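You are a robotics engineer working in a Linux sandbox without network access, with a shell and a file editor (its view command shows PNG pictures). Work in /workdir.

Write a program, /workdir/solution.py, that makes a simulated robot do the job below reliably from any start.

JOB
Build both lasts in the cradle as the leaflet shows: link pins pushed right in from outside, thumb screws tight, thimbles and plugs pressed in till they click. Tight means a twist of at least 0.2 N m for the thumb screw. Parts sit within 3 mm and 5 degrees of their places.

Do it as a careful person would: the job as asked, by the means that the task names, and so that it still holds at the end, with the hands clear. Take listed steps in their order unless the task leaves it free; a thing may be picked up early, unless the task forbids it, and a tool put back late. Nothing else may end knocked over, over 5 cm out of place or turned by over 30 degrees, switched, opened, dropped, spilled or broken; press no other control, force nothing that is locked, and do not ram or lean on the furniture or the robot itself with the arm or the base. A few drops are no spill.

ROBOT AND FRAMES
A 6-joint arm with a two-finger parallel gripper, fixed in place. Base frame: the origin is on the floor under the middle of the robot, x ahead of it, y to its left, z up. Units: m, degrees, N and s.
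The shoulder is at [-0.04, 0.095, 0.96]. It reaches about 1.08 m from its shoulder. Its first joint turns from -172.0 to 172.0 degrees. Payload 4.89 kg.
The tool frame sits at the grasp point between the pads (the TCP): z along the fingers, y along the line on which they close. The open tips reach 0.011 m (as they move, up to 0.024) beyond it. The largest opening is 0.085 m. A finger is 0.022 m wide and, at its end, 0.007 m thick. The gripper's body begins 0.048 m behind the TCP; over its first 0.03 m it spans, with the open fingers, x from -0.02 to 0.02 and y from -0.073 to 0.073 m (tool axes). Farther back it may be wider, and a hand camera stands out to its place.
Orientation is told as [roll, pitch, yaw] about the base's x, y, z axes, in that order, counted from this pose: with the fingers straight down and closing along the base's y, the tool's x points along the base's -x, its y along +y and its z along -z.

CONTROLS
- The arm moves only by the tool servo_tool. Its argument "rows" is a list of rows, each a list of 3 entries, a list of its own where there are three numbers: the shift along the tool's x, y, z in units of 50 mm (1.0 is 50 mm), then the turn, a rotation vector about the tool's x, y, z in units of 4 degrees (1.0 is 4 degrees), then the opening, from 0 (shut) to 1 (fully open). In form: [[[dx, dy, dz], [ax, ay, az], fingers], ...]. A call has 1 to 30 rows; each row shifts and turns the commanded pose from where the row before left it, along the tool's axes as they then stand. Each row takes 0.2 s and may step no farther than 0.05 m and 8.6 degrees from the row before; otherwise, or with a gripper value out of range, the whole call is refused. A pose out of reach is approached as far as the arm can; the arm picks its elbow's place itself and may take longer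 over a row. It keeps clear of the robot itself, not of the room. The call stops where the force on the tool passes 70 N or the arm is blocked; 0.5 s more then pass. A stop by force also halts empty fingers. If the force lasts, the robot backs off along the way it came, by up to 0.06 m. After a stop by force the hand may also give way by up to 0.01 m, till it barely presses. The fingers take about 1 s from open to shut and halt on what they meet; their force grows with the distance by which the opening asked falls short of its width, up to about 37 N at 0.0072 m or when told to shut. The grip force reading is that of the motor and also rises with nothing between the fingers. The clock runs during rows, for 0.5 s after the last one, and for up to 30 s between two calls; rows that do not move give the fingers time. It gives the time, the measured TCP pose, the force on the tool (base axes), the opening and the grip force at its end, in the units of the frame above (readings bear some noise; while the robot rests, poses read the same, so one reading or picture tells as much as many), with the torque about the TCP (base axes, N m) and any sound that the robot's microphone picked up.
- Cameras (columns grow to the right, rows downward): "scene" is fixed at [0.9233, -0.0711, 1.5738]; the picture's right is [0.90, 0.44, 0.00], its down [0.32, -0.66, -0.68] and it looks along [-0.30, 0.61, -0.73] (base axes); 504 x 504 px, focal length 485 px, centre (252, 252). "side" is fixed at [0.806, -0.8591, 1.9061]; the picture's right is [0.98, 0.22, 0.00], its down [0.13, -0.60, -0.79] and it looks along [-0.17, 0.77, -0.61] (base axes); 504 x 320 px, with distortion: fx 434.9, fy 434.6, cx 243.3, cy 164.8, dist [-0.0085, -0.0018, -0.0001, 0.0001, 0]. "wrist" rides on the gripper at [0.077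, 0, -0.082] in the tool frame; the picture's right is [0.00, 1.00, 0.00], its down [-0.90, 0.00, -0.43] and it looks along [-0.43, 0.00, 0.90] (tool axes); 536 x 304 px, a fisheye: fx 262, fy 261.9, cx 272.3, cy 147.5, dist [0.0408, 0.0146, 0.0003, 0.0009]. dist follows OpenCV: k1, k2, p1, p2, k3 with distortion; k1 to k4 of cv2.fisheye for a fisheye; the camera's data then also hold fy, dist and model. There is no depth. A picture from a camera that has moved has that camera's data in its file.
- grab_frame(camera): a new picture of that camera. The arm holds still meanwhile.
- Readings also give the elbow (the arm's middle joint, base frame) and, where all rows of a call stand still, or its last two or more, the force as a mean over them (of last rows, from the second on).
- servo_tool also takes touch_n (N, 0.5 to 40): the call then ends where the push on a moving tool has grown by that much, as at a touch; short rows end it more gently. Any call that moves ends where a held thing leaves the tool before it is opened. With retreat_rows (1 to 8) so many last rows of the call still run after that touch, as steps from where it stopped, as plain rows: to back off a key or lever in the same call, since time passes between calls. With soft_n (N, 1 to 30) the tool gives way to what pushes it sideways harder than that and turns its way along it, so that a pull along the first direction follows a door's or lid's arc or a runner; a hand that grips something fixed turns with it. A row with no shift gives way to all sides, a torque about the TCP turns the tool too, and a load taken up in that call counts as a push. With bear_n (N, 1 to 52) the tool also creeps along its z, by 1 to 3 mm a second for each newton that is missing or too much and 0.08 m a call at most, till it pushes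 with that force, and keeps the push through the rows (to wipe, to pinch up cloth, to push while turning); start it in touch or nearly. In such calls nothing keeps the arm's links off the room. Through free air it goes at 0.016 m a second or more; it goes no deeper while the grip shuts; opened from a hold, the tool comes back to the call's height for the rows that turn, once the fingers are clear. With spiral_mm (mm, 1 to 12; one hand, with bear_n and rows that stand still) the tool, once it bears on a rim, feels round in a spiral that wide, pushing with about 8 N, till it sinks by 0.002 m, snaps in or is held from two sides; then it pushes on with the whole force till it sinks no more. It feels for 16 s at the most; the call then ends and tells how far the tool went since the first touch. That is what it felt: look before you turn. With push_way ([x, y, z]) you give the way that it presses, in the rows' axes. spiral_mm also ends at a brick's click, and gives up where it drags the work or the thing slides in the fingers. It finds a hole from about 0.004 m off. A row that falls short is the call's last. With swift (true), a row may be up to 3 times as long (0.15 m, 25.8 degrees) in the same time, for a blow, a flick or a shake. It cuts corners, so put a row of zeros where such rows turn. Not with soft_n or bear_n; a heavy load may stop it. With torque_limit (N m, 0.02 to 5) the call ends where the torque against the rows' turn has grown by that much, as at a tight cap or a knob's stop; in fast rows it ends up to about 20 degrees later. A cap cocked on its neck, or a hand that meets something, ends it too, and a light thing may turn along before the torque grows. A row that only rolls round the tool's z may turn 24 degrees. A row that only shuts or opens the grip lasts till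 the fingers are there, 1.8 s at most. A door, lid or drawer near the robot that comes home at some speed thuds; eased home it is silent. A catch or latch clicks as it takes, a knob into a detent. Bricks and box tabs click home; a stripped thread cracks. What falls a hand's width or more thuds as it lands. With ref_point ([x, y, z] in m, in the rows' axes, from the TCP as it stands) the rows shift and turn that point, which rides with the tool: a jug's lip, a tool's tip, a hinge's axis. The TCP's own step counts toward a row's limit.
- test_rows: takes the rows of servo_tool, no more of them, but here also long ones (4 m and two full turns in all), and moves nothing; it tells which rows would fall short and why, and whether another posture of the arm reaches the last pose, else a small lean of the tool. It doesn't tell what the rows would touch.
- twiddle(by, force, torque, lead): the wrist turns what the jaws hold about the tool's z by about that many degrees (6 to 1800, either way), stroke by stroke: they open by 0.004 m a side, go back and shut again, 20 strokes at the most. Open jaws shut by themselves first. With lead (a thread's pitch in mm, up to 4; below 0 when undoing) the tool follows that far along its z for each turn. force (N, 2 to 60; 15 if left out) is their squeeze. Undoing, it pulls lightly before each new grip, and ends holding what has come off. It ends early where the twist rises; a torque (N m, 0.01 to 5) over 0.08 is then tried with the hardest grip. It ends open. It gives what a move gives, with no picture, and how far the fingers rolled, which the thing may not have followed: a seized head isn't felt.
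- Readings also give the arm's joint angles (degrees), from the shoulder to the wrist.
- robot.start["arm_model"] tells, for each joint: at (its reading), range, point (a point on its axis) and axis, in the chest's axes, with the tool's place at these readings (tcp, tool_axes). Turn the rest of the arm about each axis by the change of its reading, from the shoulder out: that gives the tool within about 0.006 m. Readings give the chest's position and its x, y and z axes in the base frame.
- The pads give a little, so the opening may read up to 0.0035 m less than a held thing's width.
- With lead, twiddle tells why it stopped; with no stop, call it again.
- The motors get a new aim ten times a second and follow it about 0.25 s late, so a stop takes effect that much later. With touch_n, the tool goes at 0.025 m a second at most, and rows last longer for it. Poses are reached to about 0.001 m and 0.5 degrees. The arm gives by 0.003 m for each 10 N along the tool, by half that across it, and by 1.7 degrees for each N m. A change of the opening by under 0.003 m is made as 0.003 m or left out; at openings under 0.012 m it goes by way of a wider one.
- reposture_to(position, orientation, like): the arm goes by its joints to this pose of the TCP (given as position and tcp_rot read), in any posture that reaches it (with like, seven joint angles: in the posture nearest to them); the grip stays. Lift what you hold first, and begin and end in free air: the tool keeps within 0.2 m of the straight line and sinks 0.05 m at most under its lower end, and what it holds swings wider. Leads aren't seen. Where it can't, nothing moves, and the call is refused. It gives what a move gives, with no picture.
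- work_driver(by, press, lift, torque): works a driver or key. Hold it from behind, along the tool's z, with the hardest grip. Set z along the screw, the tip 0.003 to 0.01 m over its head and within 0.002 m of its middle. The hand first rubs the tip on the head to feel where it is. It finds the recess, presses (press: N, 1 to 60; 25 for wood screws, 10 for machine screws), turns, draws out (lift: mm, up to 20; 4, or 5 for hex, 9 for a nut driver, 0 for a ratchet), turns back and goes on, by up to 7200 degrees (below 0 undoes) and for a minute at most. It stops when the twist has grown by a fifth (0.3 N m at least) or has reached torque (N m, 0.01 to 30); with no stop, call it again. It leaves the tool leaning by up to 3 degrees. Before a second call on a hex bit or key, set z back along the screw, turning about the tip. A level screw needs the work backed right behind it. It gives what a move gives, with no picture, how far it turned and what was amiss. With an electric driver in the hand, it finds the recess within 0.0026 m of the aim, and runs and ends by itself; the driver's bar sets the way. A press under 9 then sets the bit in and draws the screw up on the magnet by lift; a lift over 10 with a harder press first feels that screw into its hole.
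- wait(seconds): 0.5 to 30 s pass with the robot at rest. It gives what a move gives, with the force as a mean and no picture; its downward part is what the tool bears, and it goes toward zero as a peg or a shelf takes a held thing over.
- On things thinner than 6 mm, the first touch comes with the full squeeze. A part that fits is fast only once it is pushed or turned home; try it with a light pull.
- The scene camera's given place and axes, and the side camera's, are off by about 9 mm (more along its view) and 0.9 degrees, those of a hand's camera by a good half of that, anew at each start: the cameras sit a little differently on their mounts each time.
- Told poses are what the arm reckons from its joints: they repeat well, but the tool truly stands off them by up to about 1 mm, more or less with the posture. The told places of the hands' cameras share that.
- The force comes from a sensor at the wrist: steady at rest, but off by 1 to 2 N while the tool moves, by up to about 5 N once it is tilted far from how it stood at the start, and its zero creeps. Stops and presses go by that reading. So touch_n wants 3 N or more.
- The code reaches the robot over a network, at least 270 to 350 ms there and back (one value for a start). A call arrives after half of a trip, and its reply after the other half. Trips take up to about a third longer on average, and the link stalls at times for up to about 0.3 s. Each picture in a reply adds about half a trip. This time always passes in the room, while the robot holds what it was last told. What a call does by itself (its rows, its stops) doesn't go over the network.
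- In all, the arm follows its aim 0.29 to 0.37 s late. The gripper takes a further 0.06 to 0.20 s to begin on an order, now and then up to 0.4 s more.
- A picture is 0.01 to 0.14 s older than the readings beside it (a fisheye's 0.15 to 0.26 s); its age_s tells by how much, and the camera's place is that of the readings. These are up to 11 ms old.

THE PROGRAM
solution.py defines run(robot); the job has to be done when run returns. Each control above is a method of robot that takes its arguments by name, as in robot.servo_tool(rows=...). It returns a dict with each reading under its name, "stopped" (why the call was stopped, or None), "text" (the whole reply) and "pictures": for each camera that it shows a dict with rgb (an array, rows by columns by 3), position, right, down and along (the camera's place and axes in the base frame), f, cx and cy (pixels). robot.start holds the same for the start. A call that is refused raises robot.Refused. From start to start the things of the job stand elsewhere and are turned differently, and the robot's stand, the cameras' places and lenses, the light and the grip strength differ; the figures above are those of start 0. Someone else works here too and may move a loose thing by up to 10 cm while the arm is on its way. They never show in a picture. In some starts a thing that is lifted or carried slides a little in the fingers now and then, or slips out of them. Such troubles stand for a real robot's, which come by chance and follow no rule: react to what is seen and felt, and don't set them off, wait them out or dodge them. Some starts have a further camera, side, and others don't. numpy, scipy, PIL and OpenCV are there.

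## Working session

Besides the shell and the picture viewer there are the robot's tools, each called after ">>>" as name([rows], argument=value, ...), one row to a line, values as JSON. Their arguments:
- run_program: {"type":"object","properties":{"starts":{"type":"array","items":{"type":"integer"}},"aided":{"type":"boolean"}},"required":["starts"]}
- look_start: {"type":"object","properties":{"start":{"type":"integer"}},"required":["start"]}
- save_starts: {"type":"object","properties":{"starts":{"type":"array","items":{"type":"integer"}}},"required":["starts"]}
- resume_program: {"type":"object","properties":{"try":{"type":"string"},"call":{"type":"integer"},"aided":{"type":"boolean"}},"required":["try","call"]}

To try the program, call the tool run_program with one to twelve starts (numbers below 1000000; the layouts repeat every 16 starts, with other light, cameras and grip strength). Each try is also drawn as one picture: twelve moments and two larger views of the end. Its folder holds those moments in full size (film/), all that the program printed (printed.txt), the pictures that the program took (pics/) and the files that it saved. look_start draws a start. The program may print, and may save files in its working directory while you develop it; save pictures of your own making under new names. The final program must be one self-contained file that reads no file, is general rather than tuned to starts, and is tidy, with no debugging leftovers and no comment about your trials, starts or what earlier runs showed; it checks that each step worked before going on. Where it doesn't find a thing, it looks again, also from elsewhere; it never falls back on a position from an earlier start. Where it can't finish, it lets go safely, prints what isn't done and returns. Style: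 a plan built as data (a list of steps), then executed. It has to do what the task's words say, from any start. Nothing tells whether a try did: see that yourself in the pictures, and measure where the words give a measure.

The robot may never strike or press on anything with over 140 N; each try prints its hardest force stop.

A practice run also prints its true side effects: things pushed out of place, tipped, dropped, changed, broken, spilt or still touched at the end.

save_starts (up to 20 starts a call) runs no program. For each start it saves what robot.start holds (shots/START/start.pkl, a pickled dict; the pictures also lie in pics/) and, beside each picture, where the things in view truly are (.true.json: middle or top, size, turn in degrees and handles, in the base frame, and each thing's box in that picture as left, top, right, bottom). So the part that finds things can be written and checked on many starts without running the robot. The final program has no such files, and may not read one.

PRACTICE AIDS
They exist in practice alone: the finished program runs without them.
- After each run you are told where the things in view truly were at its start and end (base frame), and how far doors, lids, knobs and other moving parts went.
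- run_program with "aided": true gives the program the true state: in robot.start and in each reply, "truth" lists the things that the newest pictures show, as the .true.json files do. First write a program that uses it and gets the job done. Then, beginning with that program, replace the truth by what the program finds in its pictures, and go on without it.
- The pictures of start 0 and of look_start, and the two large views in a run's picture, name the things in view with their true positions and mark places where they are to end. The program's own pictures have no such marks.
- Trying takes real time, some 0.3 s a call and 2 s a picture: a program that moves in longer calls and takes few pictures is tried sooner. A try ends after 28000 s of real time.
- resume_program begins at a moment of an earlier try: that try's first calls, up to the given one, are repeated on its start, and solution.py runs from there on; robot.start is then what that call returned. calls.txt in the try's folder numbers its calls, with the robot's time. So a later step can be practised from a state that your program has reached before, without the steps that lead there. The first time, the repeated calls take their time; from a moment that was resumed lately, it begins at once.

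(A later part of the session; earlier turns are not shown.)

>>> run_program(starts=[0,2,6,9,11,12], aided=true)

```text
start 0: the program ran to its end; ended at 330 s after 116 calls; force stops 0; side effects: last fore r is still touched; picture: runs/017_start0/film.png
truly, at the start (base frame, m): left forepart middle [0.4, 0.735, 0.768], turned 54.0 degrees; heel part middle [0.326, 0.596, 0.787], turned -124.0 degrees; cone block middle [0.487, 0.946, 0.763], turned 17.0 degrees; link plate middle [0.229, 0.708, 0.772], turned 46.0 degrees; link pin middle [0.155, 0.77, 0.774], turned -44.0 degrees; link pin middle [0.188, 0.738, 0.774], turned -44.0 degrees; right forepart middle [0.72, 0.463, 0.768], turned 48.0 degrees; heel part middle [0.393, 0.495, 0.787], turned -26.0 degrees; cone block middle [0.913, 0.476, 0.763], turned 29.0 degrees; link plate middle [0.807, 0.213, 0.772], turned 55.0 degrees; link pin middle [0.724, 0.263, 0.774], turned -35.0 degrees; link pin middle [0.761, 0.237, 0.774], turned -35.0 degrees; thumb screw middle [0.214, 0.827, 0.774], turned -44.0 degrees; steel thimble middle [0.247, 0.795, 0.764], turned -44.0 degrees; size plug middle [0.28, 0.763, 0.763], turned -44.0 degrees; thumb screw middle [0.774, 0.329, 0.774], turned -35.0 degrees
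truly, at the end (base frame, m): left forepart middle [0.562, 0.659, 0.777], turned 55.0 degrees; heel part middle [0.326, 0.596, 0.787], turned -124.0 degrees; cone block middle [0.487, 0.946, 0.763], turned 17.0 degrees; link plate middle [0.229, 0.708, 0.772], turned 46.0 degrees; link pin middle [0.155, 0.77, 0.774], turned -44.0 degrees; link pin middle [0.188, 0.738, 0.774], turned -44.0 degrees; right forepart middle [0.335, 0.611, 0.895], turned 56.0 degrees; heel part middle [0.393, 0.495, 0.787], turned -26.0 degrees; cone block middle [0.913, 0.476, 0.763], turned 29.0 degrees; link plate middle [0.807, 0.213, 0.772], turned 55.0 degrees; link pin middle [0.724, 0.263, 0.774], turned -35.0 degrees; link pin middle [0.761, 0.237, 0.774], turned -35.0 degrees; thumb screw middle [0.214, 0.827, 0.774], turned -44.0 degrees; steel thimble middle [0.247, 0.795, 0.764], turned -44.0 degrees; size plug middle [0.28, 0.763, 0.763], turned -44.0 degrees; thumb screw middle [0.774, 0.329, 0.774], turned -35.0 degrees
the heel part is not where it was
the heel part is not where it was
the heel part is not where it was
  ~~~~~~~~~~^^^^^^^^^^^^^^^^^^^^^^^^^^^^^^^^^^^^^^^^^
  File "solution.py", line 1083, in fetch
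    self.inspect(thing)
    ~~~~~~~~~~~~^^^^^^^
  File "solution.py", line 986, in inspect
    raise Trouble(f"the {thing.kind} is not where it was")
<run_path>.Trouble: the heel part is not where it was

start 2: the program ran to its end; ended at 221 s after 84 calls; force stops 0; side effects: last fore r is still touched; picture: runs/017_start2/film.png
truly, at the start (base frame, m): left forepart middle [0.522, 0.71, 0.768], turned 58.0 degrees; heel part middle [0.391, 0.596, 0.787], turned 43.0 degrees; cone block middle [0.496, 0.856, 0.763], turned 45.0 degrees; link plate middle [0.257, 0.643, 0.772], turned 43.0 degrees; link pin middle [0.186, 0.709, 0.774], turned -47.0 degrees; link pin middle [0.218, 0.675, 0.774], turned -47.0 degrees; right forepart middle [0.77, 0.374, 0.768], turned 38.0 degrees; heel part middle [0.395, 0.443, 0.787], turned 157.0 degrees; cone block middle [0.919, 0.336, 0.763], turned 56.0 degrees; link plate middle [0.822, 0.114, 0.772], turned 43.0 degrees; link pin middle [0.751, 0.181, 0.774], turned -47.0 degrees; link pin middle [0.782, 0.147, 0.774], turned -47.0 degrees; thumb screw middle [0.248, 0.762, 0.774], turned -47.0 degrees; steel thimble middle [0.28, 0.728, 0.764], turned -47.0 degrees; size plug middle [0.311, 0.695, 0.763], turned -47.0 degrees; thumb screw middle [0.813, 0.234, 0.774], turned -47.0 degrees
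truly, at the end (base frame, m): left forepart middle [0.547, 0.542, 0.789], turned 63.0 degrees; heel part middle [0.391, 0.596, 0.787], turned 43.0 degrees; cone block middle [0.496, 0.856, 0.763], turned 45.0 degrees; link plate middle [0.257, 0.643, 0.772], turned 43.0 degrees; link pin middle [0.186, 0.709, 0.774], turned -47.0 degrees; link pin middle [0.218, 0.675, 0.774], turned -47.0 degrees; right forepart middle [0.794, 0.306, 1.026], turned -35.0 degrees; heel part middle [0.395, 0.443, 0.787], turned 157.0 degrees; cone block middle [0.919, 0.336, 0.763], turned 56.0 degrees; link plate middle [0.822, 0.114, 0.772], turned 43.0 degrees; link pin middle [0.751, 0.181, 0.774], turned -47.0 degrees; link pin middle [0.782, 0.147, 0.774], turned -47.0 degrees; thumb screw middle [0.248, 0.762, 0.774], turned -47.0 degrees; steel thimble middle [0.28, 0.728, 0.764], turned -47.0 degrees; size plug middle [0.311, 0.695, 0.763], turned -47.0 degrees; thumb screw middle [0.813, 0.234, 0.774], turned -47.0 degrees
the heel part is not where it was
TOP])
    ~~~~~~~~~^^^^^^^^^^^^^^^^^^^^^^^^^^^^^^^^^^^^^^^^^^^^^^^^^^^^^^^^^^^
  File "solution.py", line 1240, in carry_out
    builder.survey()
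    ~~~~~~~~~~~~~~^^
  File "solution.py", line 861, in survey
    raise Trouble("not all parts were found")
<run_path>.Trouble: not all parts were found

start 6: the program ran to its end; ended at 363 s after 155 calls; force stops 0; side effects: last link l is still touched; picture: runs/017_start6/film.png
truly, at the start (base frame, m): left forepart middle [0.219, 0.702, 0.768], turned 36.0 degrees; heel part middle [0.139, 0.576, 0.787], turned 135.0 degrees; cone block middle [0.374, 0.846, 0.763], turned 52.0 degrees; link plate middle [0.088, 0.714, 0.772], turned 49.0 degrees; link pin middle [0.01, 0.771, 0.774], turned -41.0 degrees; link pin middle [0.045, 0.741, 0.774], turned -41.0 degrees; right forepart middle [0.601, 0.484, 0.768], turned 45.0 degrees; heel part middle [0.474, 0.325, 0.787], turned 42.0 degrees; cone block middle [0.668, 0.391, 0.763], turned 37.0 degrees; link plate middle [0.579, 0.182, 0.772], turned 37.0 degrees; link pin middle [0.515, 0.255, 0.774], turned -53.0 degrees; link pin middle [0.543, 0.218, 0.774], turned -53.0 degrees; thumb screw middle [0.065, 0.832, 0.774], turned -41.0 degrees; steel thimble middle [0.101, 0.801, 0.764], turned -41.0 degrees; size plug middle [0.135, 0.772, 0.763], turned -41.0 degrees; thumb screw middle [0.582, 0.302, 0.774], turned -53.0 degrees
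truly, at the end (base frame, m): left forepart middle [0.387, 0.646, 0.776], turned 44.0 degrees; heel part middle [0.299, 0.56, 0.795], turned 43.0 degrees; cone block middle [0.374, 0.846, 0.763], turned 52.0 degrees; link plate middle [0.332, 0.592, 0.823], turned 46.0 degrees; link pin middle [0.01, 0.771, 0.774], turned -40.0 degrees; link pin middle [0.045, 0.741, 0.774], turned -40.0 degrees; right forepart middle [0.469, 0.563, 0.776], turned 45.0 degrees; heel part middle [0.383, 0.475, 0.795], turned 45.0 degrees; cone block middle [0.668, 0.391, 0.763], turned 37.0 degrees; link plate middle [0.579, 0.182, 0.772], turned 37.0 degrees; link pin middle [0.515, 0.255, 0.774], turned -53.0 degrees; link pin middle [0.543, 0.218, 0.774], turned -53.0 degrees; thumb screw middle [0.065, 0.832, 0.774], turned -41.0 degrees; steel thimble middle [0.101, 0.801, 0.764], turned -41.0 degrees; size plug middle [0.134, 0.772, 0.763], turned -41.0 degrees; thumb screw middle [0.582, 0.302, 0.774], turned -53.0 degrees
the heel part is not where it was
the link plate does not go in
                                             ~~~~~~~^^^^^^^
  File "solution.py", line 1159, in build_in
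    self.put_in(seat)
    ~~~~~~~~~~~^^^^^^
  File "solution.py", line 1062, in put_in
    raise Trouble(f"the {self.held.kind} does not go in")
<run_path>.Trouble: the link plate does not go in

start 9: the program ran to its end; ended at 217 s after 83 calls; force stops 0; side effects: last fore r is still touched; picture: runs/017_start9/film.png
truly, at the start (base frame, m): left forepart middle [0.444, 0.706, 0.768], turned 42.0 degrees; heel part middle [0.297, 0.554, 0.787], turned 27.0 degrees; cone block middle [0.355, 0.805, 0.763], turned 34.0 degrees; link plate middle [0.242, 0.625, 0.772], turned 53.0 degrees; link pin middle [0.161, 0.678, 0.774], turned -37.0 degrees; link pin middle [0.198, 0.65, 0.774], turned -37.0 degrees; right forepart middle [0.726, 0.408, 0.768], turned 47.0 degrees; heel part middle [0.623, 0.313, 0.787], turned -136.0 degrees; cone block middle [0.815, 0.293, 0.763], turned 72.0 degrees; link plate middle [0.716, 0.084, 0.772], turned 47.0 degrees; link pin middle [0.64, 0.144, 0.774], turned -43.0 degrees; link pin middle [0.674, 0.113, 0.774], turned -43.0 degrees; thumb screw middle [0.213, 0.742, 0.774], turned -37.0 degrees; steel thimble middle [0.25, 0.714, 0.764], turned -37.0 degrees; size plug middle [0.286, 0.687, 0.763], turned -37.0 degrees; thumb screw middle [0.698, 0.203, 0.774], turned -43.0 degrees
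truly, at the end (base frame, m): left forepart middle [0.528, 0.575, 0.776], turned 45.0 degrees; heel part middle [0.297, 0.554, 0.787], turned 27.0 degrees; cone block middle [0.355, 0.805, 0.763], turned 34.0 degrees; link plate middle [0.242, 0.625, 0.772], turned 53.0 degrees; link pin middle [0.161, 0.678, 0.774], turned -37.0 degrees; link pin middle [0.198, 0.65, 0.774], turned -37.0 degrees; right forepart middle [0.721, 0.307, 1.024], turned -35.0 degrees; heel part middle [0.623, 0.313, 0.787], turned -136.0 degrees; cone block middle [0.815, 0.293, 0.763], turned 72.0 degrees; link plate middle [0.716, 0.084, 0.772], turned 47.0 degrees; link pin middle [0.64, 0.144, 0.774], turned -43.0 degrees; link pin middle [0.674, 0.113, 0.774], turned -43.0 degrees; thumb screw middle [0.213, 0.742, 0.774], turned -37.0 degrees; steel thimble middle [0.25, 0.714, 0.764], turned -37.0 degrees; size plug middle [0.286, 0.687, 0.763], turned -37.0 degrees; thumb screw middle [0.698, 0.203, 0.774], turned -43.0 degrees
the heel part is not where it was
TOP])
    ~~~~~~~~~^^^^^^^^^^^^^^^^^^^^^^^^^^^^^^^^^^^^^^^^^^^^^^^^^^^^^^^^^^^
  File "solution.py", line 1240, in carry_out
    builder.survey()
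    ~~~~~~~~~~~~~~^^
  File "solution.py", line 861, in survey
    raise Trouble("not all parts were found")
<run_path>.Trouble: not all parts were found

start 11: the program ran to its end; ended at 168 s after 67 calls; force stops 0; side effects: none; picture: runs/017_start11/film.png
truly, at the start (base frame, m): left forepart middle [0.466, 0.784, 0.768], turned 49.0 degrees; heel part middle [0.381, 0.533, 0.787], turned -32.0 degrees; cone block middle [0.48, 0.959, 0.763], turned 72.0 degrees; link plate middle [0.341, 0.627, 0.772], turned 45.0 degrees; link pin middle [0.267, 0.69, 0.774], turned -45.0 degrees; link pin middle [0.3, 0.658, 0.774], turned -45.0 degrees; right forepart middle [0.751, 0.493, 0.768], turned 48.0 degrees; heel part middle [0.629, 0.359, 0.787], turned 34.0 degrees; cone block middle [0.852, 0.36, 0.763], turned 42.0 degrees; link plate middle [0.742, 0.195, 0.772], turned 47.0 degrees; link pin middle [0.667, 0.257, 0.774], turned -43.0 degrees; link pin middle [0.701, 0.225, 0.774], turned -43.0 degrees; thumb screw middle [0.326, 0.747, 0.774], turned -45.0 degrees; steel thimble middle [0.36, 0.714, 0.764], turned -45.0 degrees; size plug middle [0.392, 0.682, 0.763], turned -45.0 degrees; thumb screw middle [0.725, 0.314, 0.774], turned -43.0 degrees
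truly, at the end (base frame, m): left forepart middle [0.538, 0.637, 0.792], turned -4.0 degrees; heel part middle [0.381, 0.533, 0.787], turned -32.0 degrees; cone block middle [0.48, 0.959, 0.763], turned 72.0 degrees; link plate middle [0.341, 0.627, 0.772], turned 45.0 degrees; link pin middle [0.267, 0.69, 0.774], turned -45.0 degrees; link pin middle [0.3, 0.658, 0.774], turned -45.0 degrees; right forepart middle [0.79, 0.412, 0.768], turned 40.0 degrees; heel part middle [0.629, 0.359, 0.787], turned 34.0 degrees; cone block middle [0.852, 0.36, 0.763], turned 42.0 degrees; link plate middle [0.742, 0.195, 0.772], turned 47.0 degrees; link pin middle [0.667, 0.257, 0.774], turned -43.0 degrees; link pin middle [0.701, 0.225, 0.774], turned -43.0 degrees; thumb screw middle [0.326, 0.747, 0.774], turned -45.0 degrees; steel thimble middle [0.36, 0.714, 0.764], turned -45.0 degrees; size plug middle [0.392, 0.682, 0.763], turned -45.0 degrees; thumb screw middle [0.725, 0.314, 0.774], turned -43.0 degrees
the right forepart is not where it was
the right forepart can't be gripped where it lies
the right forepart can't be gripped where it lies
solution.py", line 1090, in fetch
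    grip, spot = self.detour(thing, seat)
                 ~~~~~~~~~~~^^^^^^^^^^^^^
  File "solution.py", line 966, in detour
    raise Trouble(f"the {thing.kind} can't be gripped where it lies")
<run_path>.Trouble: the right forepart can't be gripped where it lies

start 12: the program ran to its end; ended at 551 s after 226 calls; force stops 0; side effects: last block l is still touched; picture: runs/017_start12/film.png
truly, at the start (base frame, m): left forepart middle [0.317, 0.45, 0.768], turned -41.0 degrees; heel part middle [0.367, 0.645, 0.787], turned 42.0 degrees; cone block middle [0.313, 0.856, 0.763], turned 42.0 degrees; link plate middle [0.192, 0.705, 0.772], turned 48.0 degrees; link pin middle [0.115, 0.765, 0.774], turned -42.0 degrees; link pin middle [0.149, 0.734, 0.774], turned -42.0 degrees; right forepart middle [0.696, 0.443, 0.768], turned 53.0 degrees; heel part middle [0.509, 0.292, 0.787], turned 41.0 degrees; cone block middle [0.781, 0.352, 0.763], turned 83.0 degrees; link plate middle [0.743, 0.122, 0.772], turned 55.0 degrees; link pin middle [0.66, 0.172, 0.774], turned -35.0 degrees; link pin middle [0.698, 0.145, 0.774], turned -35.0 degrees; thumb screw middle [0.172, 0.824, 0.774], turned -42.0 degrees; steel thimble middle [0.207, 0.793, 0.764], turned -42.0 degrees; size plug middle [0.24, 0.762, 0.763], turned -42.0 degrees; thumb screw middle [0.709, 0.238, 0.774], turned -35.0 degrees
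truly, at the end (base frame, m): left forepart middle [0.492, 0.611, 0.776], turned 46.0 degrees; heel part middle [0.404, 0.523, 0.796], turned 46.0 degrees; cone block middle [0.446, 0.566, 0.824], turned 46.0 degrees; link plate middle [0.438, 0.558, 0.793], turned 46.0 degrees; link pin middle [0.442, 0.58, 0.784], turned -134.0 degrees; link pin middle [0.417, 0.552, 0.784], turned -133.0 degrees; right forepart middle [0.576, 0.528, 0.776], turned 45.0 degrees; heel part middle [0.489, 0.44, 0.795], turned 46.0 degrees; cone block middle [0.781, 0.352, 0.763], turned 83.0 degrees; link plate middle [0.523, 0.474, 0.792], turned 45.0 degrees; link pin middle [0.518, 0.454, 0.783], turned 45.0 degrees; link pin middle [0.544, 0.478, 0.783], turned 45.0 degrees; thumb screw middle [0.172, 0.824, 0.774], turned -42.0 degrees; steel thimble middle [0.207, 0.793, 0.764], turned -42.0 degrees; size plug middle [0.24, 0.762, 0.763], turned -42.0 degrees; thumb screw middle [0.709, 0.238, 0.774], turned -35.0 degrees
the cone block does not go in
                                             ~~~~~~~^^^^^^^
  File "solution.py", line 1159, in build_in
    self.put_in(seat)
    ~~~~~~~~~~~^^^^^^
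  File "solution.py", line 1062, in put_in
    raise Trouble(f"the {self.held.kind} does not go in")
<run_path>.Trouble: the cone block does not go in
```

```bash
cd /workdir && ls && wc -l src/* && cat build.sh lg.sh && cat src/a_geometry.py src/b_shapes.py
```

```text
__pycache__
build.sh
dev
lg.sh
pics
runs
shots
solution.py
src
start0
   85 src/a_geometry.py
  213 src/b_shapes.py
  287 src/c_vision.py
  117 src/d_hand.py
  161 src/e_bench.py
  232 src/f_handling.py
  129 src/g_job.py
   16 src/h_run.py
 1240 total
#!/bin/bash
# build.sh [dev files...]
cd /workdir
cat src/[a-z]_*.py > solution.py
for f in "$@"; do cat dev/$f >> solution.py; done
python -m py_compile solution.py && wc -l solution.py
#!/bin/bash
# lg.sh run_dir from_pattern : compact log
sed -n "/$2/,\$p" /workdir/runs/$1/log.txt | grep -v "\] picture" | sed 's/mean force: \[[^]]*\]//; s/ servo / /; s/the force on the tool changed by as much as was asked; the commanded pose now lies where it stopped/TOUCH/; s/the force on the tool changed by as much as was asked; the commanded pose now lies on[^/]*/TOUCH2/; s/ M=\[[^]]*\]//; s/stopped in row/row/; s/, /,/g; s/  */ /g' | cut -c1-${3:-230}
"""Builds a pair of shoe lasts in their cradle, in the order of the leaflet.

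The things are found by fitting their known shapes to the hand camera's pictures.
Lengths are in metres, angles in degrees; the tables of shapes are in millimetres.
"""
import copy
import itertools
import math
import re
from dataclasses import dataclass, field

import cv2
import numpy as np
from scipy.spatial.transform import Rotation

MM = 1e-3
BENCH_Z = 0.74
X, Y, Z = np.eye(3)
FINGERS_DOWN = np.diag([-1.0, 1.0, -1.0, 1.0])


class Trouble(Exception):
    """A step did not work."""


# ---------------------------------------------------------------- frames

def frame(p=(0, 0, 0), yaw=0.0, pitch=0.0, roll=0.0):
    T = np.eye(4)
    T[:3, :3] = Rotation.from_euler("xyz", [roll, pitch, yaw], degrees=True).as_matrix()
    T[:3, 3] = p
    return T


def mm(x=0.0, y=0.0, z=0.0, **turns):
    return frame((x * MM, y * MM, z * MM), **turns)


def nudge(v):
    """The frame of a shift in mm and a rotation vector in degrees."""
    T = np.eye(4)
    T[:3, :3] = cv2.Rodrigues(np.radians(np.asarray(v[3:6], float)))[0]
    T[:3, 3] = np.asarray(v[:3]) * MM
    return T


def offset(A, B):
    """Where B stands in A: the shift in mm and the rotation vector in degrees."""
    D = inv(A) @ B
    return np.r_[D[:3, 3] / MM, Rotation.from_matrix(D[:3, :3]).as_rotvec(degrees=True)]


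def inv(T):
    U = np.eye(4)
    U[:3, :3] = T[:3, :3].T
    U[:3, 3] = -T[:3, :3].T @ T[:3, 3]
    return U


def apply(T, points):
    return np.asarray(points, float) @ T[:3, :3].T + T[:3, 3]


def shifted(T, by):
    U = T.copy()
    U[:3, 3] += by
    return U


def heading(T):
    return math.degrees(math.atan2(T[1, 0], T[0, 0]))


def unit(v):
    return v / (np.linalg.norm(v, axis=-1, keepdims=True) + 1e-12)


def wrap(angle):
    return (angle + 180.0) % 360.0 - 180.0


def norm(v):
    return float(np.linalg.norm(v))


# ---------------------------------------------------------------- shapes

# A last's frame lies on the sole, in the joint between heel part and forepart, x towards the toe.
# Each row is a cross-section: x, its middle's y, its height, and its half widths at LEVELS of that height.
LEVELS = np.array([0, 0.12, 0.3, 0.5, 0.7, 0.88, 1.0])
RIGHT_FOREPART = [
    (0, 0, 50, 21.5, 24.4, 25.1, 25.0, 24.0, 22.5, 21.1),
    (12, 0, 50, 23.3, 25.9, 26.5, 26.2, 25.0, 23.6, 22.3),
    (28, 0, 50, 26.8, 29.2, 30.0, 29.4, 27.7, 26.3, 24.2),
    (45, 0.4, 50, 31.9, 34.8, 35.5, 34.6, 32.6, 29.2, 26.3),
    (57, 0.7, 50, 36.0, 39.1, 39.4, 38.0, 34.5, 30.3, 27.0),
    (66, 1.0, 50, 37.6, 40.4, 40.6, 38.9, 35.0, 29.1, 24.2),
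    (66.2, 1.0, 56.9, 37.6, 40.6, 40.5, 38.0, 32.3, 24.1, 13.3),
    (80, 1.7, 50.8, 37.4, 40.0, 39.8, 37.7, 31.6, 22.1, 12.2),
    (95, 2.5, 45.4, 36.4, 38.6, 38.4, 36.3, 30.3, 20.3, 11.9),
    (110, 3.5, 40.9, 31.6, 34.3, 34.6, 33.0, 28.0, 19.5, 11.9),
    (124, 4.6, 34.8, 24.8, 28.1, 28.6, 28.0, 25.0, 19.7, 13.3),
    (136, 5.6, 32.3, 14.8, 18.8, 21.3, 21.1, 18.8, 14.2, 6.8),
    (144, 6.4, 26.5, 5.1, 8.0, 12.4, 13.6, 12.7, 9.9, 4.2),
    (148.8, 7.0, 20.4, 0.3, 0.6, 3.1, 4.8, 4.2, 3.7, 2.0)]
HEEL_PART = [
    (-93.5, 0, 63.8, 0.5, 5.2, 7.6, 7.5, 6.2, 4.8, 1.0),
    (-92, 0, 73.2, 1.4, 10.7, 11.1, 9.5, 7.7, 6.6, 5.2),
    (-86, 0, 90, 16.6, 18.6, 18.4, 16.2, 12.9, 10.4, 9.1),
    (-78, 0, 95, 20.0, 23.5, 23.3, 20.6, 16.2, 12.6, 10.9),
    (-68, 0, 95, 23.4, 26.7, 26.4, 23.7, 18.5, 15.1, 12.9),
    (-55, 0, 95, 24.0, 27.7, 27.5, 24.5, 19.5, 15.4, 13.4),
    (-40, 0, 95, 24.3, 28.2, 27.8, 25.0, 19.6, 15.4, 13.4),
    (-39.8, 0, 50, 24.3, 27.0, 28.4, 28.0, 26.8, 25.7, 23.9),
    (-26, 0, 50, 23.6, 26.2, 27.6, 26.9, 26.1, 24.8, 23.6),
    (-12, 0, 50, 22.4, 24.7, 26.0, 26.0, 24.8, 23.3, 22.3),
    (0, 0, 50, 21.5, 23.7, 25.3, 25.1, 24.0, 22.4, 21.2)]
CONE_BLOCK = [
    (0, 0, 45, 23.8, 22.7, 20.4, 18.3, 16.3, 14.5, 13.3),
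    (15, 0, 45, 23.2, 21.7, 19.7, 18.0, 16.0, 14.9, 12.9),
    (30, 0, 44.2, 21.7, 20.5, 19.0, 17.5, 16.3, 14.3, 12.5),
    (42, 0, 43.2, 21.2, 20.5, 19.6, 18.2, 16.2, 13.8, 12.2),
    (54, 0, 38.3, 22.5, 22.0, 20.8, 18.3, 16.0, 13.9, 12.2),
    (66, 0, 31.0, 23.9, 23.3, 21.1, 19.0, 16.8, 14.3, 11.1),
    (76, 0, 25.4, 25.0, 24.0, 22.3, 20.2, 17.5, 13.8, 9.6),
    (76.2, 0, 16.5, 25.1, 24.2, 23.0, 21.8, 20.6, 18.4, 17.0),
    (88, 0, 15.7, 26.6, 26.0, 24.3, 21.8, 19.4, 17.3, 14.7),
    (97, 0, 11.8, 26.5, 25.5, 23.5, 21.5, 18.1, 14.6, 12.3),
    (105.5, 0, 7.3, 23.8, 23.3, 20.9, 18.4, 15.8, 12.5, 10.1)]

# A colour is a weighting of white-balanced red, green and blue, and the least share of the
# brightest of the three that it has on the thing.
GREEN = (-0.8, 1.0, -0.2), 0.17
WOOD = (1.0, -0.2, -0.8), 0.17
YELLOW = (0.0, 1.0, -1.35), 0.25
BRASS = (0.0, 0.5, -1.0), 0.1
STEEL = (-0.62, 0.0, 1.0), 0.2
DARK = (-0.5, -0.3, -0.2), None
HOLE = (0.0, -1.0, 0.0), None


class Shape:
    """A closed mesh through rings of corners, with the rims of its dark holes and slots."""

    def __init__(self, rings, colour, marks=()):
        rings = np.asarray(rings, float) * MM
        count, m = rings.shape[:2]
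        self.colour, self.corners = colour, rings.reshape(-1, 3)
        faces = []
        for i in range(count - 1):
            for k in range(m):
                a, b = i * m + k, i * m + (k + 1) % m
                c, d = b + m, a + m
                faces += [(a, b, c), (a, c, d)] if k < m // 2 else [(a, b, d), (b, c, d)]
        last = (count - 1) * m
        for k in range(1, m - 1):
            faces += [(0, k + 1, k), (last, last + k, last + k + 1)]
        self.faces = np.array(faces)
        sides = {}
        for f, face in enumerate(faces):
            for k in range(3):
                sides.setdefault(tuple(sorted((face[k], face[k - 1]))), []).extend((f, face[k - 2]))
        self.edges = np.array([ends + tuple(beside) for ends, beside in sides.items()])
        self.base = self.corners[self.faces[:, 0]]
        self.side1, self.side2 = (self.corners[self.faces[:, k]] - self.base for k in (1, 2))
        self.normals = np.cross(self.side1, self.side2)
        self.marks = [np.vstack(column) for column in zip(*marks)]
        self.middle = (self.corners.min(0) + self.corners.max(0)) / 2
        self.skin = self._skin()

    def _skin(self, gap=5 * MM):
        """Points all over the surface."""
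        points = []
        for a, u, v in zip(self.base, self.side1, self.side2):
            n = math.ceil(max(norm(u), norm(v)) / gap)
            i, j = np.nonzero(np.add.outer(np.arange(n + 1), np.arange(n + 1)) <= n)
            points.append(a + np.outer(i, u) / n + np.outer(j, v) / n)
        points = np.vstack(points)
        return points[np.unique(np.round(points / (0.8 * gap)), axis=0, return_index=True)[1]]

    def hit(self, eye, rays):
        """The multiple of each ray at which it first meets the shape."""
        s = eye - self.base
        det = -(rays @ self.normals.T)
        det[np.abs(det) < 1e-15] = 1e-15
        u, v = rays @ np.cross(self.side2, s).T / det, rays @ np.cross(s, self.side1).T / det
        t = (s * self.normals).sum(1) / det
        return np.where((u >= 0) & (v >= 0) & (u + v <= 1) & (t > 0), t, np.inf).min(1)

    def outline(self, eye):
        """Points of the outline seen from eye, with the way along it and the way out of it."""
        if self.colour is None:
            return np.zeros((3, 0, 3))
        front = ((eye - self.base) * self.normals).sum(1) > 0
        edges = self.edges[front[self.edges[:, 2]] != front[self.edges[:, 4]]]
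        along = self.corners[edges[:, 1]] - self.corners[edges[:, 0]]
        lengths = np.linalg.norm(along, axis=1)
        counts = np.floor(lengths / (0.015 * norm(eye - self.middle)) + 0.7).astype(int)
        share = np.concatenate([np.zeros(0)] + [(np.arange(n) + 0.5) / n for n in counts if n])
        edges, along = np.repeat(edges, counts, 0), np.repeat(along, counts, 0)
        points = self.corners[edges[:, 0]] + share[:, None] * along
        out = unit(np.cross(along, points - eye))
        out *= -np.sign(((self.corners[edges[:, 3]] - points) * out).sum(1))[:, None]
        free = np.isinf(self.hit(eye, points + 0.4 * MM * out - eye))
        return points[free], unit(along[free]), out[free]

    def rims(self, eye):
        """Like outline, for the rims of the holes and slots that face eye."""
        if not self.marks:
            return np.zeros((3, 0, 3))
        points, along, out, facing = self.marks
        seen = ((unit(eye - points) * facing).sum(1) > 0.45) & (self.hit(eye, points - eye) > 0.96)
        return points[seen], along[seen], out[seen]


def loft(sections, mirror=1):
    rings = []
    for x, middle, height, *half in sections:
        y = mirror * middle + np.r_[half, -np.array(half[::-1])]
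        rings.append(np.c_[np.full(len(y), x), y, height * np.r_[LEVELS, LEVELS[::-1]]])
    return rings


def turned(profile, sides=20):
    """Rings about z for a list of (z, radius)."""
    a = np.arange(sides) * 2 * np.pi / sides
    return [np.c_[r * np.cos(a), r * np.sin(a), np.full(sides, z)] for z, r in profile]


def slab(length, width, low, high, corner, bevel=0.1):
    rings = []
    for z, less in ((low, 0), (high - bevel, 0), (high, bevel)):
        a, b = length / 2 - less, width / 2 - less
        half = [(a, corner - b), (a, b - corner), (a - corner, b), (corner - a, b)]
        rings.append([(x, y, z) for x, y in half + [(-x, -y) for x, y in half]])
    return rings


def hole(middle, radius, facing=Z):
    a = np.linspace(0, 2 * np.pi, max(12, int(4 * radius)), endpoint=False)
    out = np.outer(np.cos(a), X) + np.outer(np.sin(a), np.cross(facing, X))
    return (np.array(middle) + radius * out) * MM, np.cross(facing, out), out, np.tile(facing, (len(a), 1))


def slot(end):
    """The rims of the link plate's slot, from the joint to its end."""
    way = np.sign(end)
    points = [(x, y, 50) for y in (3.5, -3.5) for x in np.linspace(4 * way, end - 3 * way, 8)]
    points += [(end, y, 50) for y in (-1, 0, 1)]
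    out = np.array([Y] * 8 + [-Y] * 8 + [way * X] * 3)
    return np.array(points) * MM, np.cross(Z, out), out, np.tile(Z, (len(out), 1))


def pad(side):
    """The end of a finger, with the rims of its black face."""
    points = [(x, 0, 0) for x in np.linspace(-9, 9, 10)] + [(-11, 0, z) for z in np.linspace(-24, -2, 12)]
    out = np.array([Z] * 10 + [-X] * 12)
    rims = np.array(points) * MM, np.cross(Y, out), out, np.tile(unit(X - Z), (len(out), 1))
    return Shape([[(x, side * y, z) for x, y in ((11, 0), (11, 7), (-11, 7), (-11, 0))] for z in (-38, 0)], None, [rims])


LEFT, RIGHT = 1, -1
PIN_X, PIN_Z, SCREW_X, PLUG_X, PLUG_Y, THIMBLE_X = 17.5, 35.0, 45.7, 104.6, -3.1, -60.8
CONE_X, CONE_HOLE_X, SHELF_Z, CRADLE_Z = -39.5, 85.2, 50.0, 8.0
JOINT_X, LAST_Y, THREAD_PITCH = -27.5, 60.0, 1.25


def forepart(side):
    return Shape(loft(RIGHT_FOREPART, -side), GREEN, [
        slot(29.3), hole((SCREW_X, 0, 50), 4.0), hole((PLUG_X, PLUG_Y * side, 39), 4.1),
        hole((PIN_X, 25.8, PIN_Z), 3.4, Y), hole((PIN_X, -25.8, PIN_Z), 3.4, -Y)])


SHAPES = {
    "cradle": Shape(slab(290, 250, -CRADLE_Z, 0, 2, 1.3), DARK),
    "tray": Shape(slab(150, 150, 0, 22, 2), WOOD),
    "left forepart": forepart(LEFT),
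    "right forepart": forepart(RIGHT),
    "heel part": Shape(loft(HEEL_PART), GREEN, [
        slot(-29.3), hole((THIMBLE_X, 0, 95), 7.2),
        hole((-PIN_X, 24.4, PIN_Z), 3.4, Y), hole((-PIN_X, -24.4, PIN_Z), 3.4, -Y)]),
    "cone block": Shape(loft(CONE_BLOCK), GREEN, [hole((CONE_HOLE_X, 0, 15.9), 4.4)]),
    # The frame of a piece of hardware lies in the middle of its top, or of its head's end.
    "link plate": Shape(slab(58, 6, -44, 0, 0.2), STEEL),
    "link pin": Shape(apply(frame(pitch=-90), turned([(-61, 2.2), (-60, 2.75), (-13.1, 2.75), (-13, 6.3), (-12, 7), (-1, 7), (0, 6.3)])), STEEL),
    "thumb screw": Shape(turned([(-57, 3.5), (-56, 4), (-35.1, 4), (-35, 7), (-13.1, 7), (-13, 13), (-0.7, 13), (0, 12.4)]), BRASS),
    "thimble": Shape(turned([(-36, 6.8), (-6.1, 6.8), (-6, 10.5), (0, 10.5)]), DARK, [hole((0, 0, 0), 4.6)]),
    "plug": Shape(turned([(-22, 4), (-12.1, 4), (-12, 8), (-1, 8), (0, 7)]), YELLOW),
}

OPEN_PADS = [(pad(side), mm(0, 42.6 * side, 11)) for side in (1, -1)]

# What each tray holds, and where.
IN_TRAY = [("link plate", mm(-30.3, -49, 54)), ("link pin", mm(-67.3, 1.5, 33.8)),
           ("link pin", mm(-67.3, 47.6, 33.8)), ("thumb screw", mm(45, 45, 62.3)),
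           ("thimble", mm(45, -2, 42)), ("plug", mm(45, -47, 34))]
```

```bash
cd /workdir && cat src/c_vision.py
```

```text
# ---------------------------------------------------------------- pictures

class View:
    """A picture with its camera. mount is the camera's true frame in its told one."""

    def __init__(self, picture, white=(1, 1, 1), mount=np.eye(4), tool=None):
        axes = np.array([picture["right"], picture["down"], picture["along"]], float).T
        self.told = frame(picture["position"])
        self.told[:3, :3] = Rotation.from_matrix(axes).as_matrix()
        self.T, self.tool = self.told @ mount, tool
        self.focal = np.array([picture["f"], picture.get("fy", picture["f"])])
        self.centre = np.array([picture["cx"], picture["cy"]])
        self.fisheye = picture.get("model") == "fisheye"
        self.dist = np.r_[picture.get("dist", []), np.zeros(5)]
        self.rgb = (picture["rgb"] / np.asarray(white, float)).astype(np.float32)
        self.hidden = np.zeros(self.rgb.shape[:2], np.uint8)

    def pixels(self, Q):
        """Where points given in the camera's frame show."""
        r = np.hypot(Q[..., 0], Q[..., 1]) + 1e-12
        angle, k = np.arctan2(r, Q[..., 2]), self.dist
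        t = angle if self.fisheye else np.tan(np.minimum(angle, 1.2))
        s = t * t
        bent = t * (1 + s * (k[0] + s * (k[1] + (s * (k[2] + s * k[3]) if self.fisheye else 0))))
        return Q[..., :2] * (bent / r)[..., None] * self.focal + self.centre

    def project(self, points):
        return self.pixels(apply(inv(self.T), points))

    def shows(self, uv, margin=4):
        size = np.array(self.hidden.shape[::-1])
        at = np.clip(np.round(uv), 0, size - 1).astype(int)
        return ((uv >= margin) & (uv < size - margin)).all(-1) & (self.hidden[at[..., 1], at[..., 0]] == 0)

    def sample(self, uv):
        flat = np.atleast_3d(uv.T).T.astype(np.float32)
        found = cv2.remap(self.rgb, flat, None, cv2.INTER_CUBIC, borderMode=cv2.BORDER_REPLICATE)
        return found.reshape(uv.shape[:-1] + (3,))

    def without(self, bodies):
        """The view, less what the convex hulls of these sets of points cover."""
        twin = copy.copy(self)
        twin.hidden = self.hidden.copy()
        for points in bodies:
            cv2.fillConvexPoly(twin.hidden, cv2.convexHull(np.round(self.project(points)).astype(np.int32)), 1)
        return twin

    def unmasked(self):
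        twin = copy.copy(self)
        twin.hidden = np.zeros_like(self.hidden)
        return twin


def has_colour(rgb, colour):
    weights, least = colour
    return rgb @ np.float32(weights) > least * (rgb.max(-1) + 10)


SLOPE = np.float32([[1, 2, 2, 1.5, 0, -1.5, -2, -2, -1]])


@dataclass
class Edges:
    """Points of a shape and the edges found for them in one view."""
    points: np.ndarray
    found: np.ndarray
    across: np.ndarray
    sought: int


def find_edges(view, seen, curve, colour, reach):
    """Looks across a curve of a shape, up to reach pixels, for where its colour ends."""
    points, along, out = curve
    uv, ahead, aside = (view.pixels(apply(seen, points + 0.1 * MM * way)) for way in (0, along, out))
    along = unit(ahead - uv)
    across = along[:, ::-1] * (1, -1)
    across *= np.sign(((aside - uv) * across).sum(1))[:, None]
    shown = view.shows(uv) & view.shows(uv + 3 * across) & view.shows(uv - 3 * across)
    points, uv, along, across = points[shown], uv[shown], along[shown], across[shown]
    if not len(points):
        return Edges(points, uv, across, 0)
    steps = np.arange(-reach - 3, reach + 3.1, 0.5)
    line = uv[:, None] + steps[:, None] * across[:, None]
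    rgb = sum(view.sample(line + k * along[:, None]) for k in (-1, 0, 1)) / 3
    value = rgb @ np.float32(colour[0])
    drop = cv2.filter2D(value, -1, SLOPE)
    inner, outer = value[:, :-12], value[:, 12:]
    if colour[1] is None:
        fits = inner > 0.65 * outer
    else:
        fits = has_colour(rgb[:, :-12], colour) & (outer < 0.4 * inner)
    merit = np.where(fits, drop[:, 6:-6], 0) * np.exp(-0.5 * (steps[6:-6] / reach) ** 2)
    rows, i = np.arange(len(uv)), merit.argmax(1) + 6
    good = merit[rows, i - 6] > 0
    for _ in range(3):
        i = np.clip(i + (drop[rows, i + 1] > drop[rows, i]) - (drop[rows, i - 1] > drop[rows, i]), 2, len(steps) - 3)
    a, b, c = drop[rows, i - 1], drop[rows, i], drop[rows, i + 1]
    good &= (b >= a) & (b >= c)
    at = steps[i] + 0.25 * (a - c) / np.minimum(a - 2 * b + c, -1e-6)
    return Edges(points[good], (uv + at[:, None] * across)[good], across[good], len(uv))


@dataclass
class Fit:
    values: np.ndarray
    support: float
    error: float
    count: int
    doubt: np.ndarray
    T: np.ndarray = None
    share: float = 0.0


def fit(sights, spread, reach):
    """Finds the values at which shapes lie best on the edges in the pictures.

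    sights(values) lists (view, shape, the shape's frame in the camera's); the values are
    expected within spread of zero, and the edges within reach pixels.
    """
    spread = np.asarray(spread, float)
    values, free = np.zeros(len(spread)), np.flatnonzero(spread)
    reaches = [reach]
    while reaches[-1] > 2:
        reaches.append(max(2, int(reaches[-1] * 0.65)))
    for reach in reaches + [2]:
        edges = []
        for k, (view, shape, seen) in enumerate(sights(values)):
            eye = inv(seen)[:3, 3]
            edges.append((k, 0.1, find_edges(view, seen, shape.outline(eye), shape.colour, reach)))
            edges.append((k, 0.28, find_edges(view, seen, shape.rims(eye), HOLE, min(reach, 4))))

        def misses(v):
            now = sights(v)
            return np.concatenate([((now[k][0].pixels(apply(now[k][2], e.points)) - e.found) * e.across).sum(1) - shrink
                                   for k, shrink, e in edges])

        miss = misses(values)
        slopes = np.stack([(misses(values + 0.01 * step) - miss) / 0.01 for step in np.eye(len(values))[free]], 1)
        change, prior = np.zeros(len(free)), np.diag(spread[free] ** -2.0)
        for _ in range(6):
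            weights = 0.5 / (1 + ((miss + slopes @ change) / (0.25 * reach)) ** 2)
            normal = (slopes.T * weights) @ slopes + prior
            change = -np.linalg.solve(normal, (slopes.T * weights) @ miss + prior @ values[free])
        values[free] += change
    miss = np.abs(miss + slopes @ change)
    doubt = np.zeros(len(spread))
    doubt[free] = np.sqrt(np.diag(np.linalg.inv(normal)))
    sought = sum(e.sought for _, _, e in edges)
    return Fit(values, (miss < 1.2).sum() / max(sought, 1), float(np.minimum(miss, 1.5).mean()) if len(miss) else 9.0,
               int((miss < 1.2).sum()), doubt)


ON_BENCH = (30, 30, 0, 0, 0, 20)


def locate(shape, T, views, spread=ON_BENCH, reach=10):
    """Refines the frame T of a shape; spread tells how far it may shift and turn about the shape's middle."""
    about, back = T @ frame(shape.middle), frame(-shape.middle)
    cameras = [inv(view.T) for view in views]

    def sights(v):
        now = about @ nudge(v) @ back
        return [(view, shape, camera @ now) for view, camera in zip(views, cameras)]

    result = fit(sights, spread, reach)
    result.T = about @ nudge(result.values) @ back
    return result


class Chart:
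    """A grid over the bench, seen from above."""
    CELL = 0.005

    def __init__(self, T, half_x, half_y):
        self.T = T
        self.xs, self.ys = np.arange(-half_x, half_x, self.CELL), np.arange(-half_y, half_y, self.CELL)

    def look(self, view, z):
        """The colours that a view shows at height z, and where it shows any."""
        gx, gy = np.meshgrid(self.xs, self.ys)
        uv = view.project(apply(self.T, np.dstack([gx, gy, np.full(gx.shape, z)])))
        return view.sample(uv), view.shows(uv, 1)

    def stencil(self, outline, yaw, size):
        mask = np.zeros((size, size), np.uint8)
        corners = apply(frame(yaw=yaw), outline)[:, :2] / self.CELL + size // 2
        cv2.fillConvexPoly(mask, cv2.convexHull(np.round(corners * 16).astype(np.int32)), 1, shift=4)
        return mask

    def search(self, layers, yaws, count, apart, rim_weight):
        """The best places for outlines on maps, as (score, frame); layers lists (map, outline)."""
        size = 2 * int(max(np.abs(outline).max() for _, outline in layers) * 1.45 / self.CELL) + 9
        scores = []
        for yaw in yaws:
            total, area = 0, 0
            for chart, outline in layers:
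                inside = self.stencil(outline, yaw, size)
                rim = cv2.dilate(inside, np.ones((7, 7))) - cv2.dilate(inside, np.ones((3, 3)))
                total += cv2.filter2D(np.float32(chart), -1, np.float32(inside - rim * rim_weight * inside.sum() / rim.sum()),
                                      borderType=cv2.BORDER_CONSTANT)
                area += inside.sum()
            scores.append(total / area)
        scores, found = np.array(scores), []
        for _ in range(count):
            k, j, i = np.unravel_index(scores.argmax(), scores.shape)
            found.append((scores[k, j, i], self.T @ frame((self.xs[i], self.ys[j], 0), yaws[k])))
            near = np.hypot(*np.meshgrid(self.xs - self.xs[i], self.ys - self.ys[j])) < apart
            scores[np.abs(wrap(yaws - yaws[k])) < 50] -= 9 * near
        return found


def cradle_candidates(view):
    """Places within reach where a view shows a dark plate of the cradle's size on a light bench."""
    chart = Chart(frame((0, 0, BENCH_Z + CRADLE_Z * MM)), 1.15, 1.15)
    rgb, shown = chart.look(view, 0)
    grey, level = rgb.mean(-1), np.percentile(view.rgb.mean(-1), 75)
    plain = rgb.max(-1) - rgb.min(-1) < 0.16 * level
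    dark = plain & (grey < 0.58 * level) & (grey > 0.15 * level)
    light = grey > 0.72 * level
    radius = np.hypot(*np.meshgrid(chart.xs, chart.ys))
    marks = shown * (radius > 0.3) * (radius < 1.12) * (1.0 * dark - 1.0 * light)
    found = chart.search([(marks, SHAPES["cradle"].corners)], np.arange(-90.0, 90, 5), 3, 0.15, 1.0)
    toes_away = [(score, T if T[:3, 0] @ T[:3, 3] > 0 else T @ frame(yaw=180)) for score, T in found]
    return [(score, T) for score, T in toes_away if score > 0.7]


def bench_white(view, cradle):
    """The tint of the bench in a strip round the cradle."""
    chart = Chart(cradle, 0.19, 0.17)
    rgb, shown = chart.look(view, -CRADLE_Z * MM)
    gx, gy = np.meshgrid(chart.xs, chart.ys)
    rgb = rgb[shown & ((abs(gx) > 0.165) | (abs(gy) > 0.145))]
    tint = np.median(rgb[rgb.min(1) > np.median(rgb.min(1))], 0)
    return tint / tint.mean()


def calibrate(views, cradle):
    """Fits the hand camera's mount and the cradle's frame together to views of the cradle and the open fingers."""
    tool = np.mean([inv(view.told) @ view.tool for view in views], 0)
    bare = [view.unmasked() for view in views]

    def sights(v):
        back, plate = inv(nudge(v[:6])), cradle @ nudge(v[6:])
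        return ([(view, SHAPES["cradle"], back @ inv(view.told) @ plate) for view in views]
                + [(view, shape, back @ tool @ T) for view in bare for shape, T in OPEN_PADS])

    result = fit(sights, (8, 8, 10, 1.5, 1.5, 1.5, 20, 20, 1.5, 0.3, 0.3, 5), 16)
    result.T = cradle @ nudge(result.values[6:] * (1, 1, 1, 0, 0, 1))
    return result


def coloured_share(shape, T, views):
    """How much of a shape at T the views show in its colour."""
    points = apply(T, shape.middle + 0.85 * (shape.skin[::5] - shape.middle))
    hits = []
    for view in views:
        uv = view.project(points)
        hits += list(has_colour(view.sample(uv), shape.colour)[view.shows(uv)])
    return np.mean(hits) if hits else 0.0


def overlap(shape, T, other, U):
    """The share of a shape's surface that lies over another's ground plan."""
    plan = cv2.convexHull(np.float32(apply(U, other.corners)[:, :2] / MM))
    points = apply(T, shape.skin[::9])[:, :2] / MM
    return np.mean([cv2.pointPolygonTest(plan, tuple(p), False) > 0 for p in points])


def search(kind, views, chart, count):
    """The likeliest places of a shape that stands on the bench, as fits, the best first."""
    shape = SHAPES[kind]
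    top, layers = shape.corners[:, 2].max(), []
    for z in top * np.array([0.9] if kind == "tray" else [0.15, 0.45, 0.75]):
        looks = [chart.look(view, z) for view in views]
        seen = sum(shown for _, shown in looks)
        coloured = sum(shown & has_colour(rgb, shape.colour) for rgb, shown in looks)
        layers.append(((coloured / (seen + 0.1)) ** 3, shape.skin[shape.skin[:, 2] > z] - shape.middle * (1, 1, 0)))
    yaws = np.arange(0.0, 90 if kind == "tray" else 360, 7.5)
    fits = []
    for score, T in chart.search(layers, yaws, count, 0.04, 0.4):
        if score > 0.15:
            result = locate(shape, T @ frame(-shape.middle * (1, 1, 0)), views, reach=7)
            result.share = coloured_share(shape, result.T, views)
            fits.append(result)
    return sorted(fits, key=lambda f: -f.support * f.share)
```

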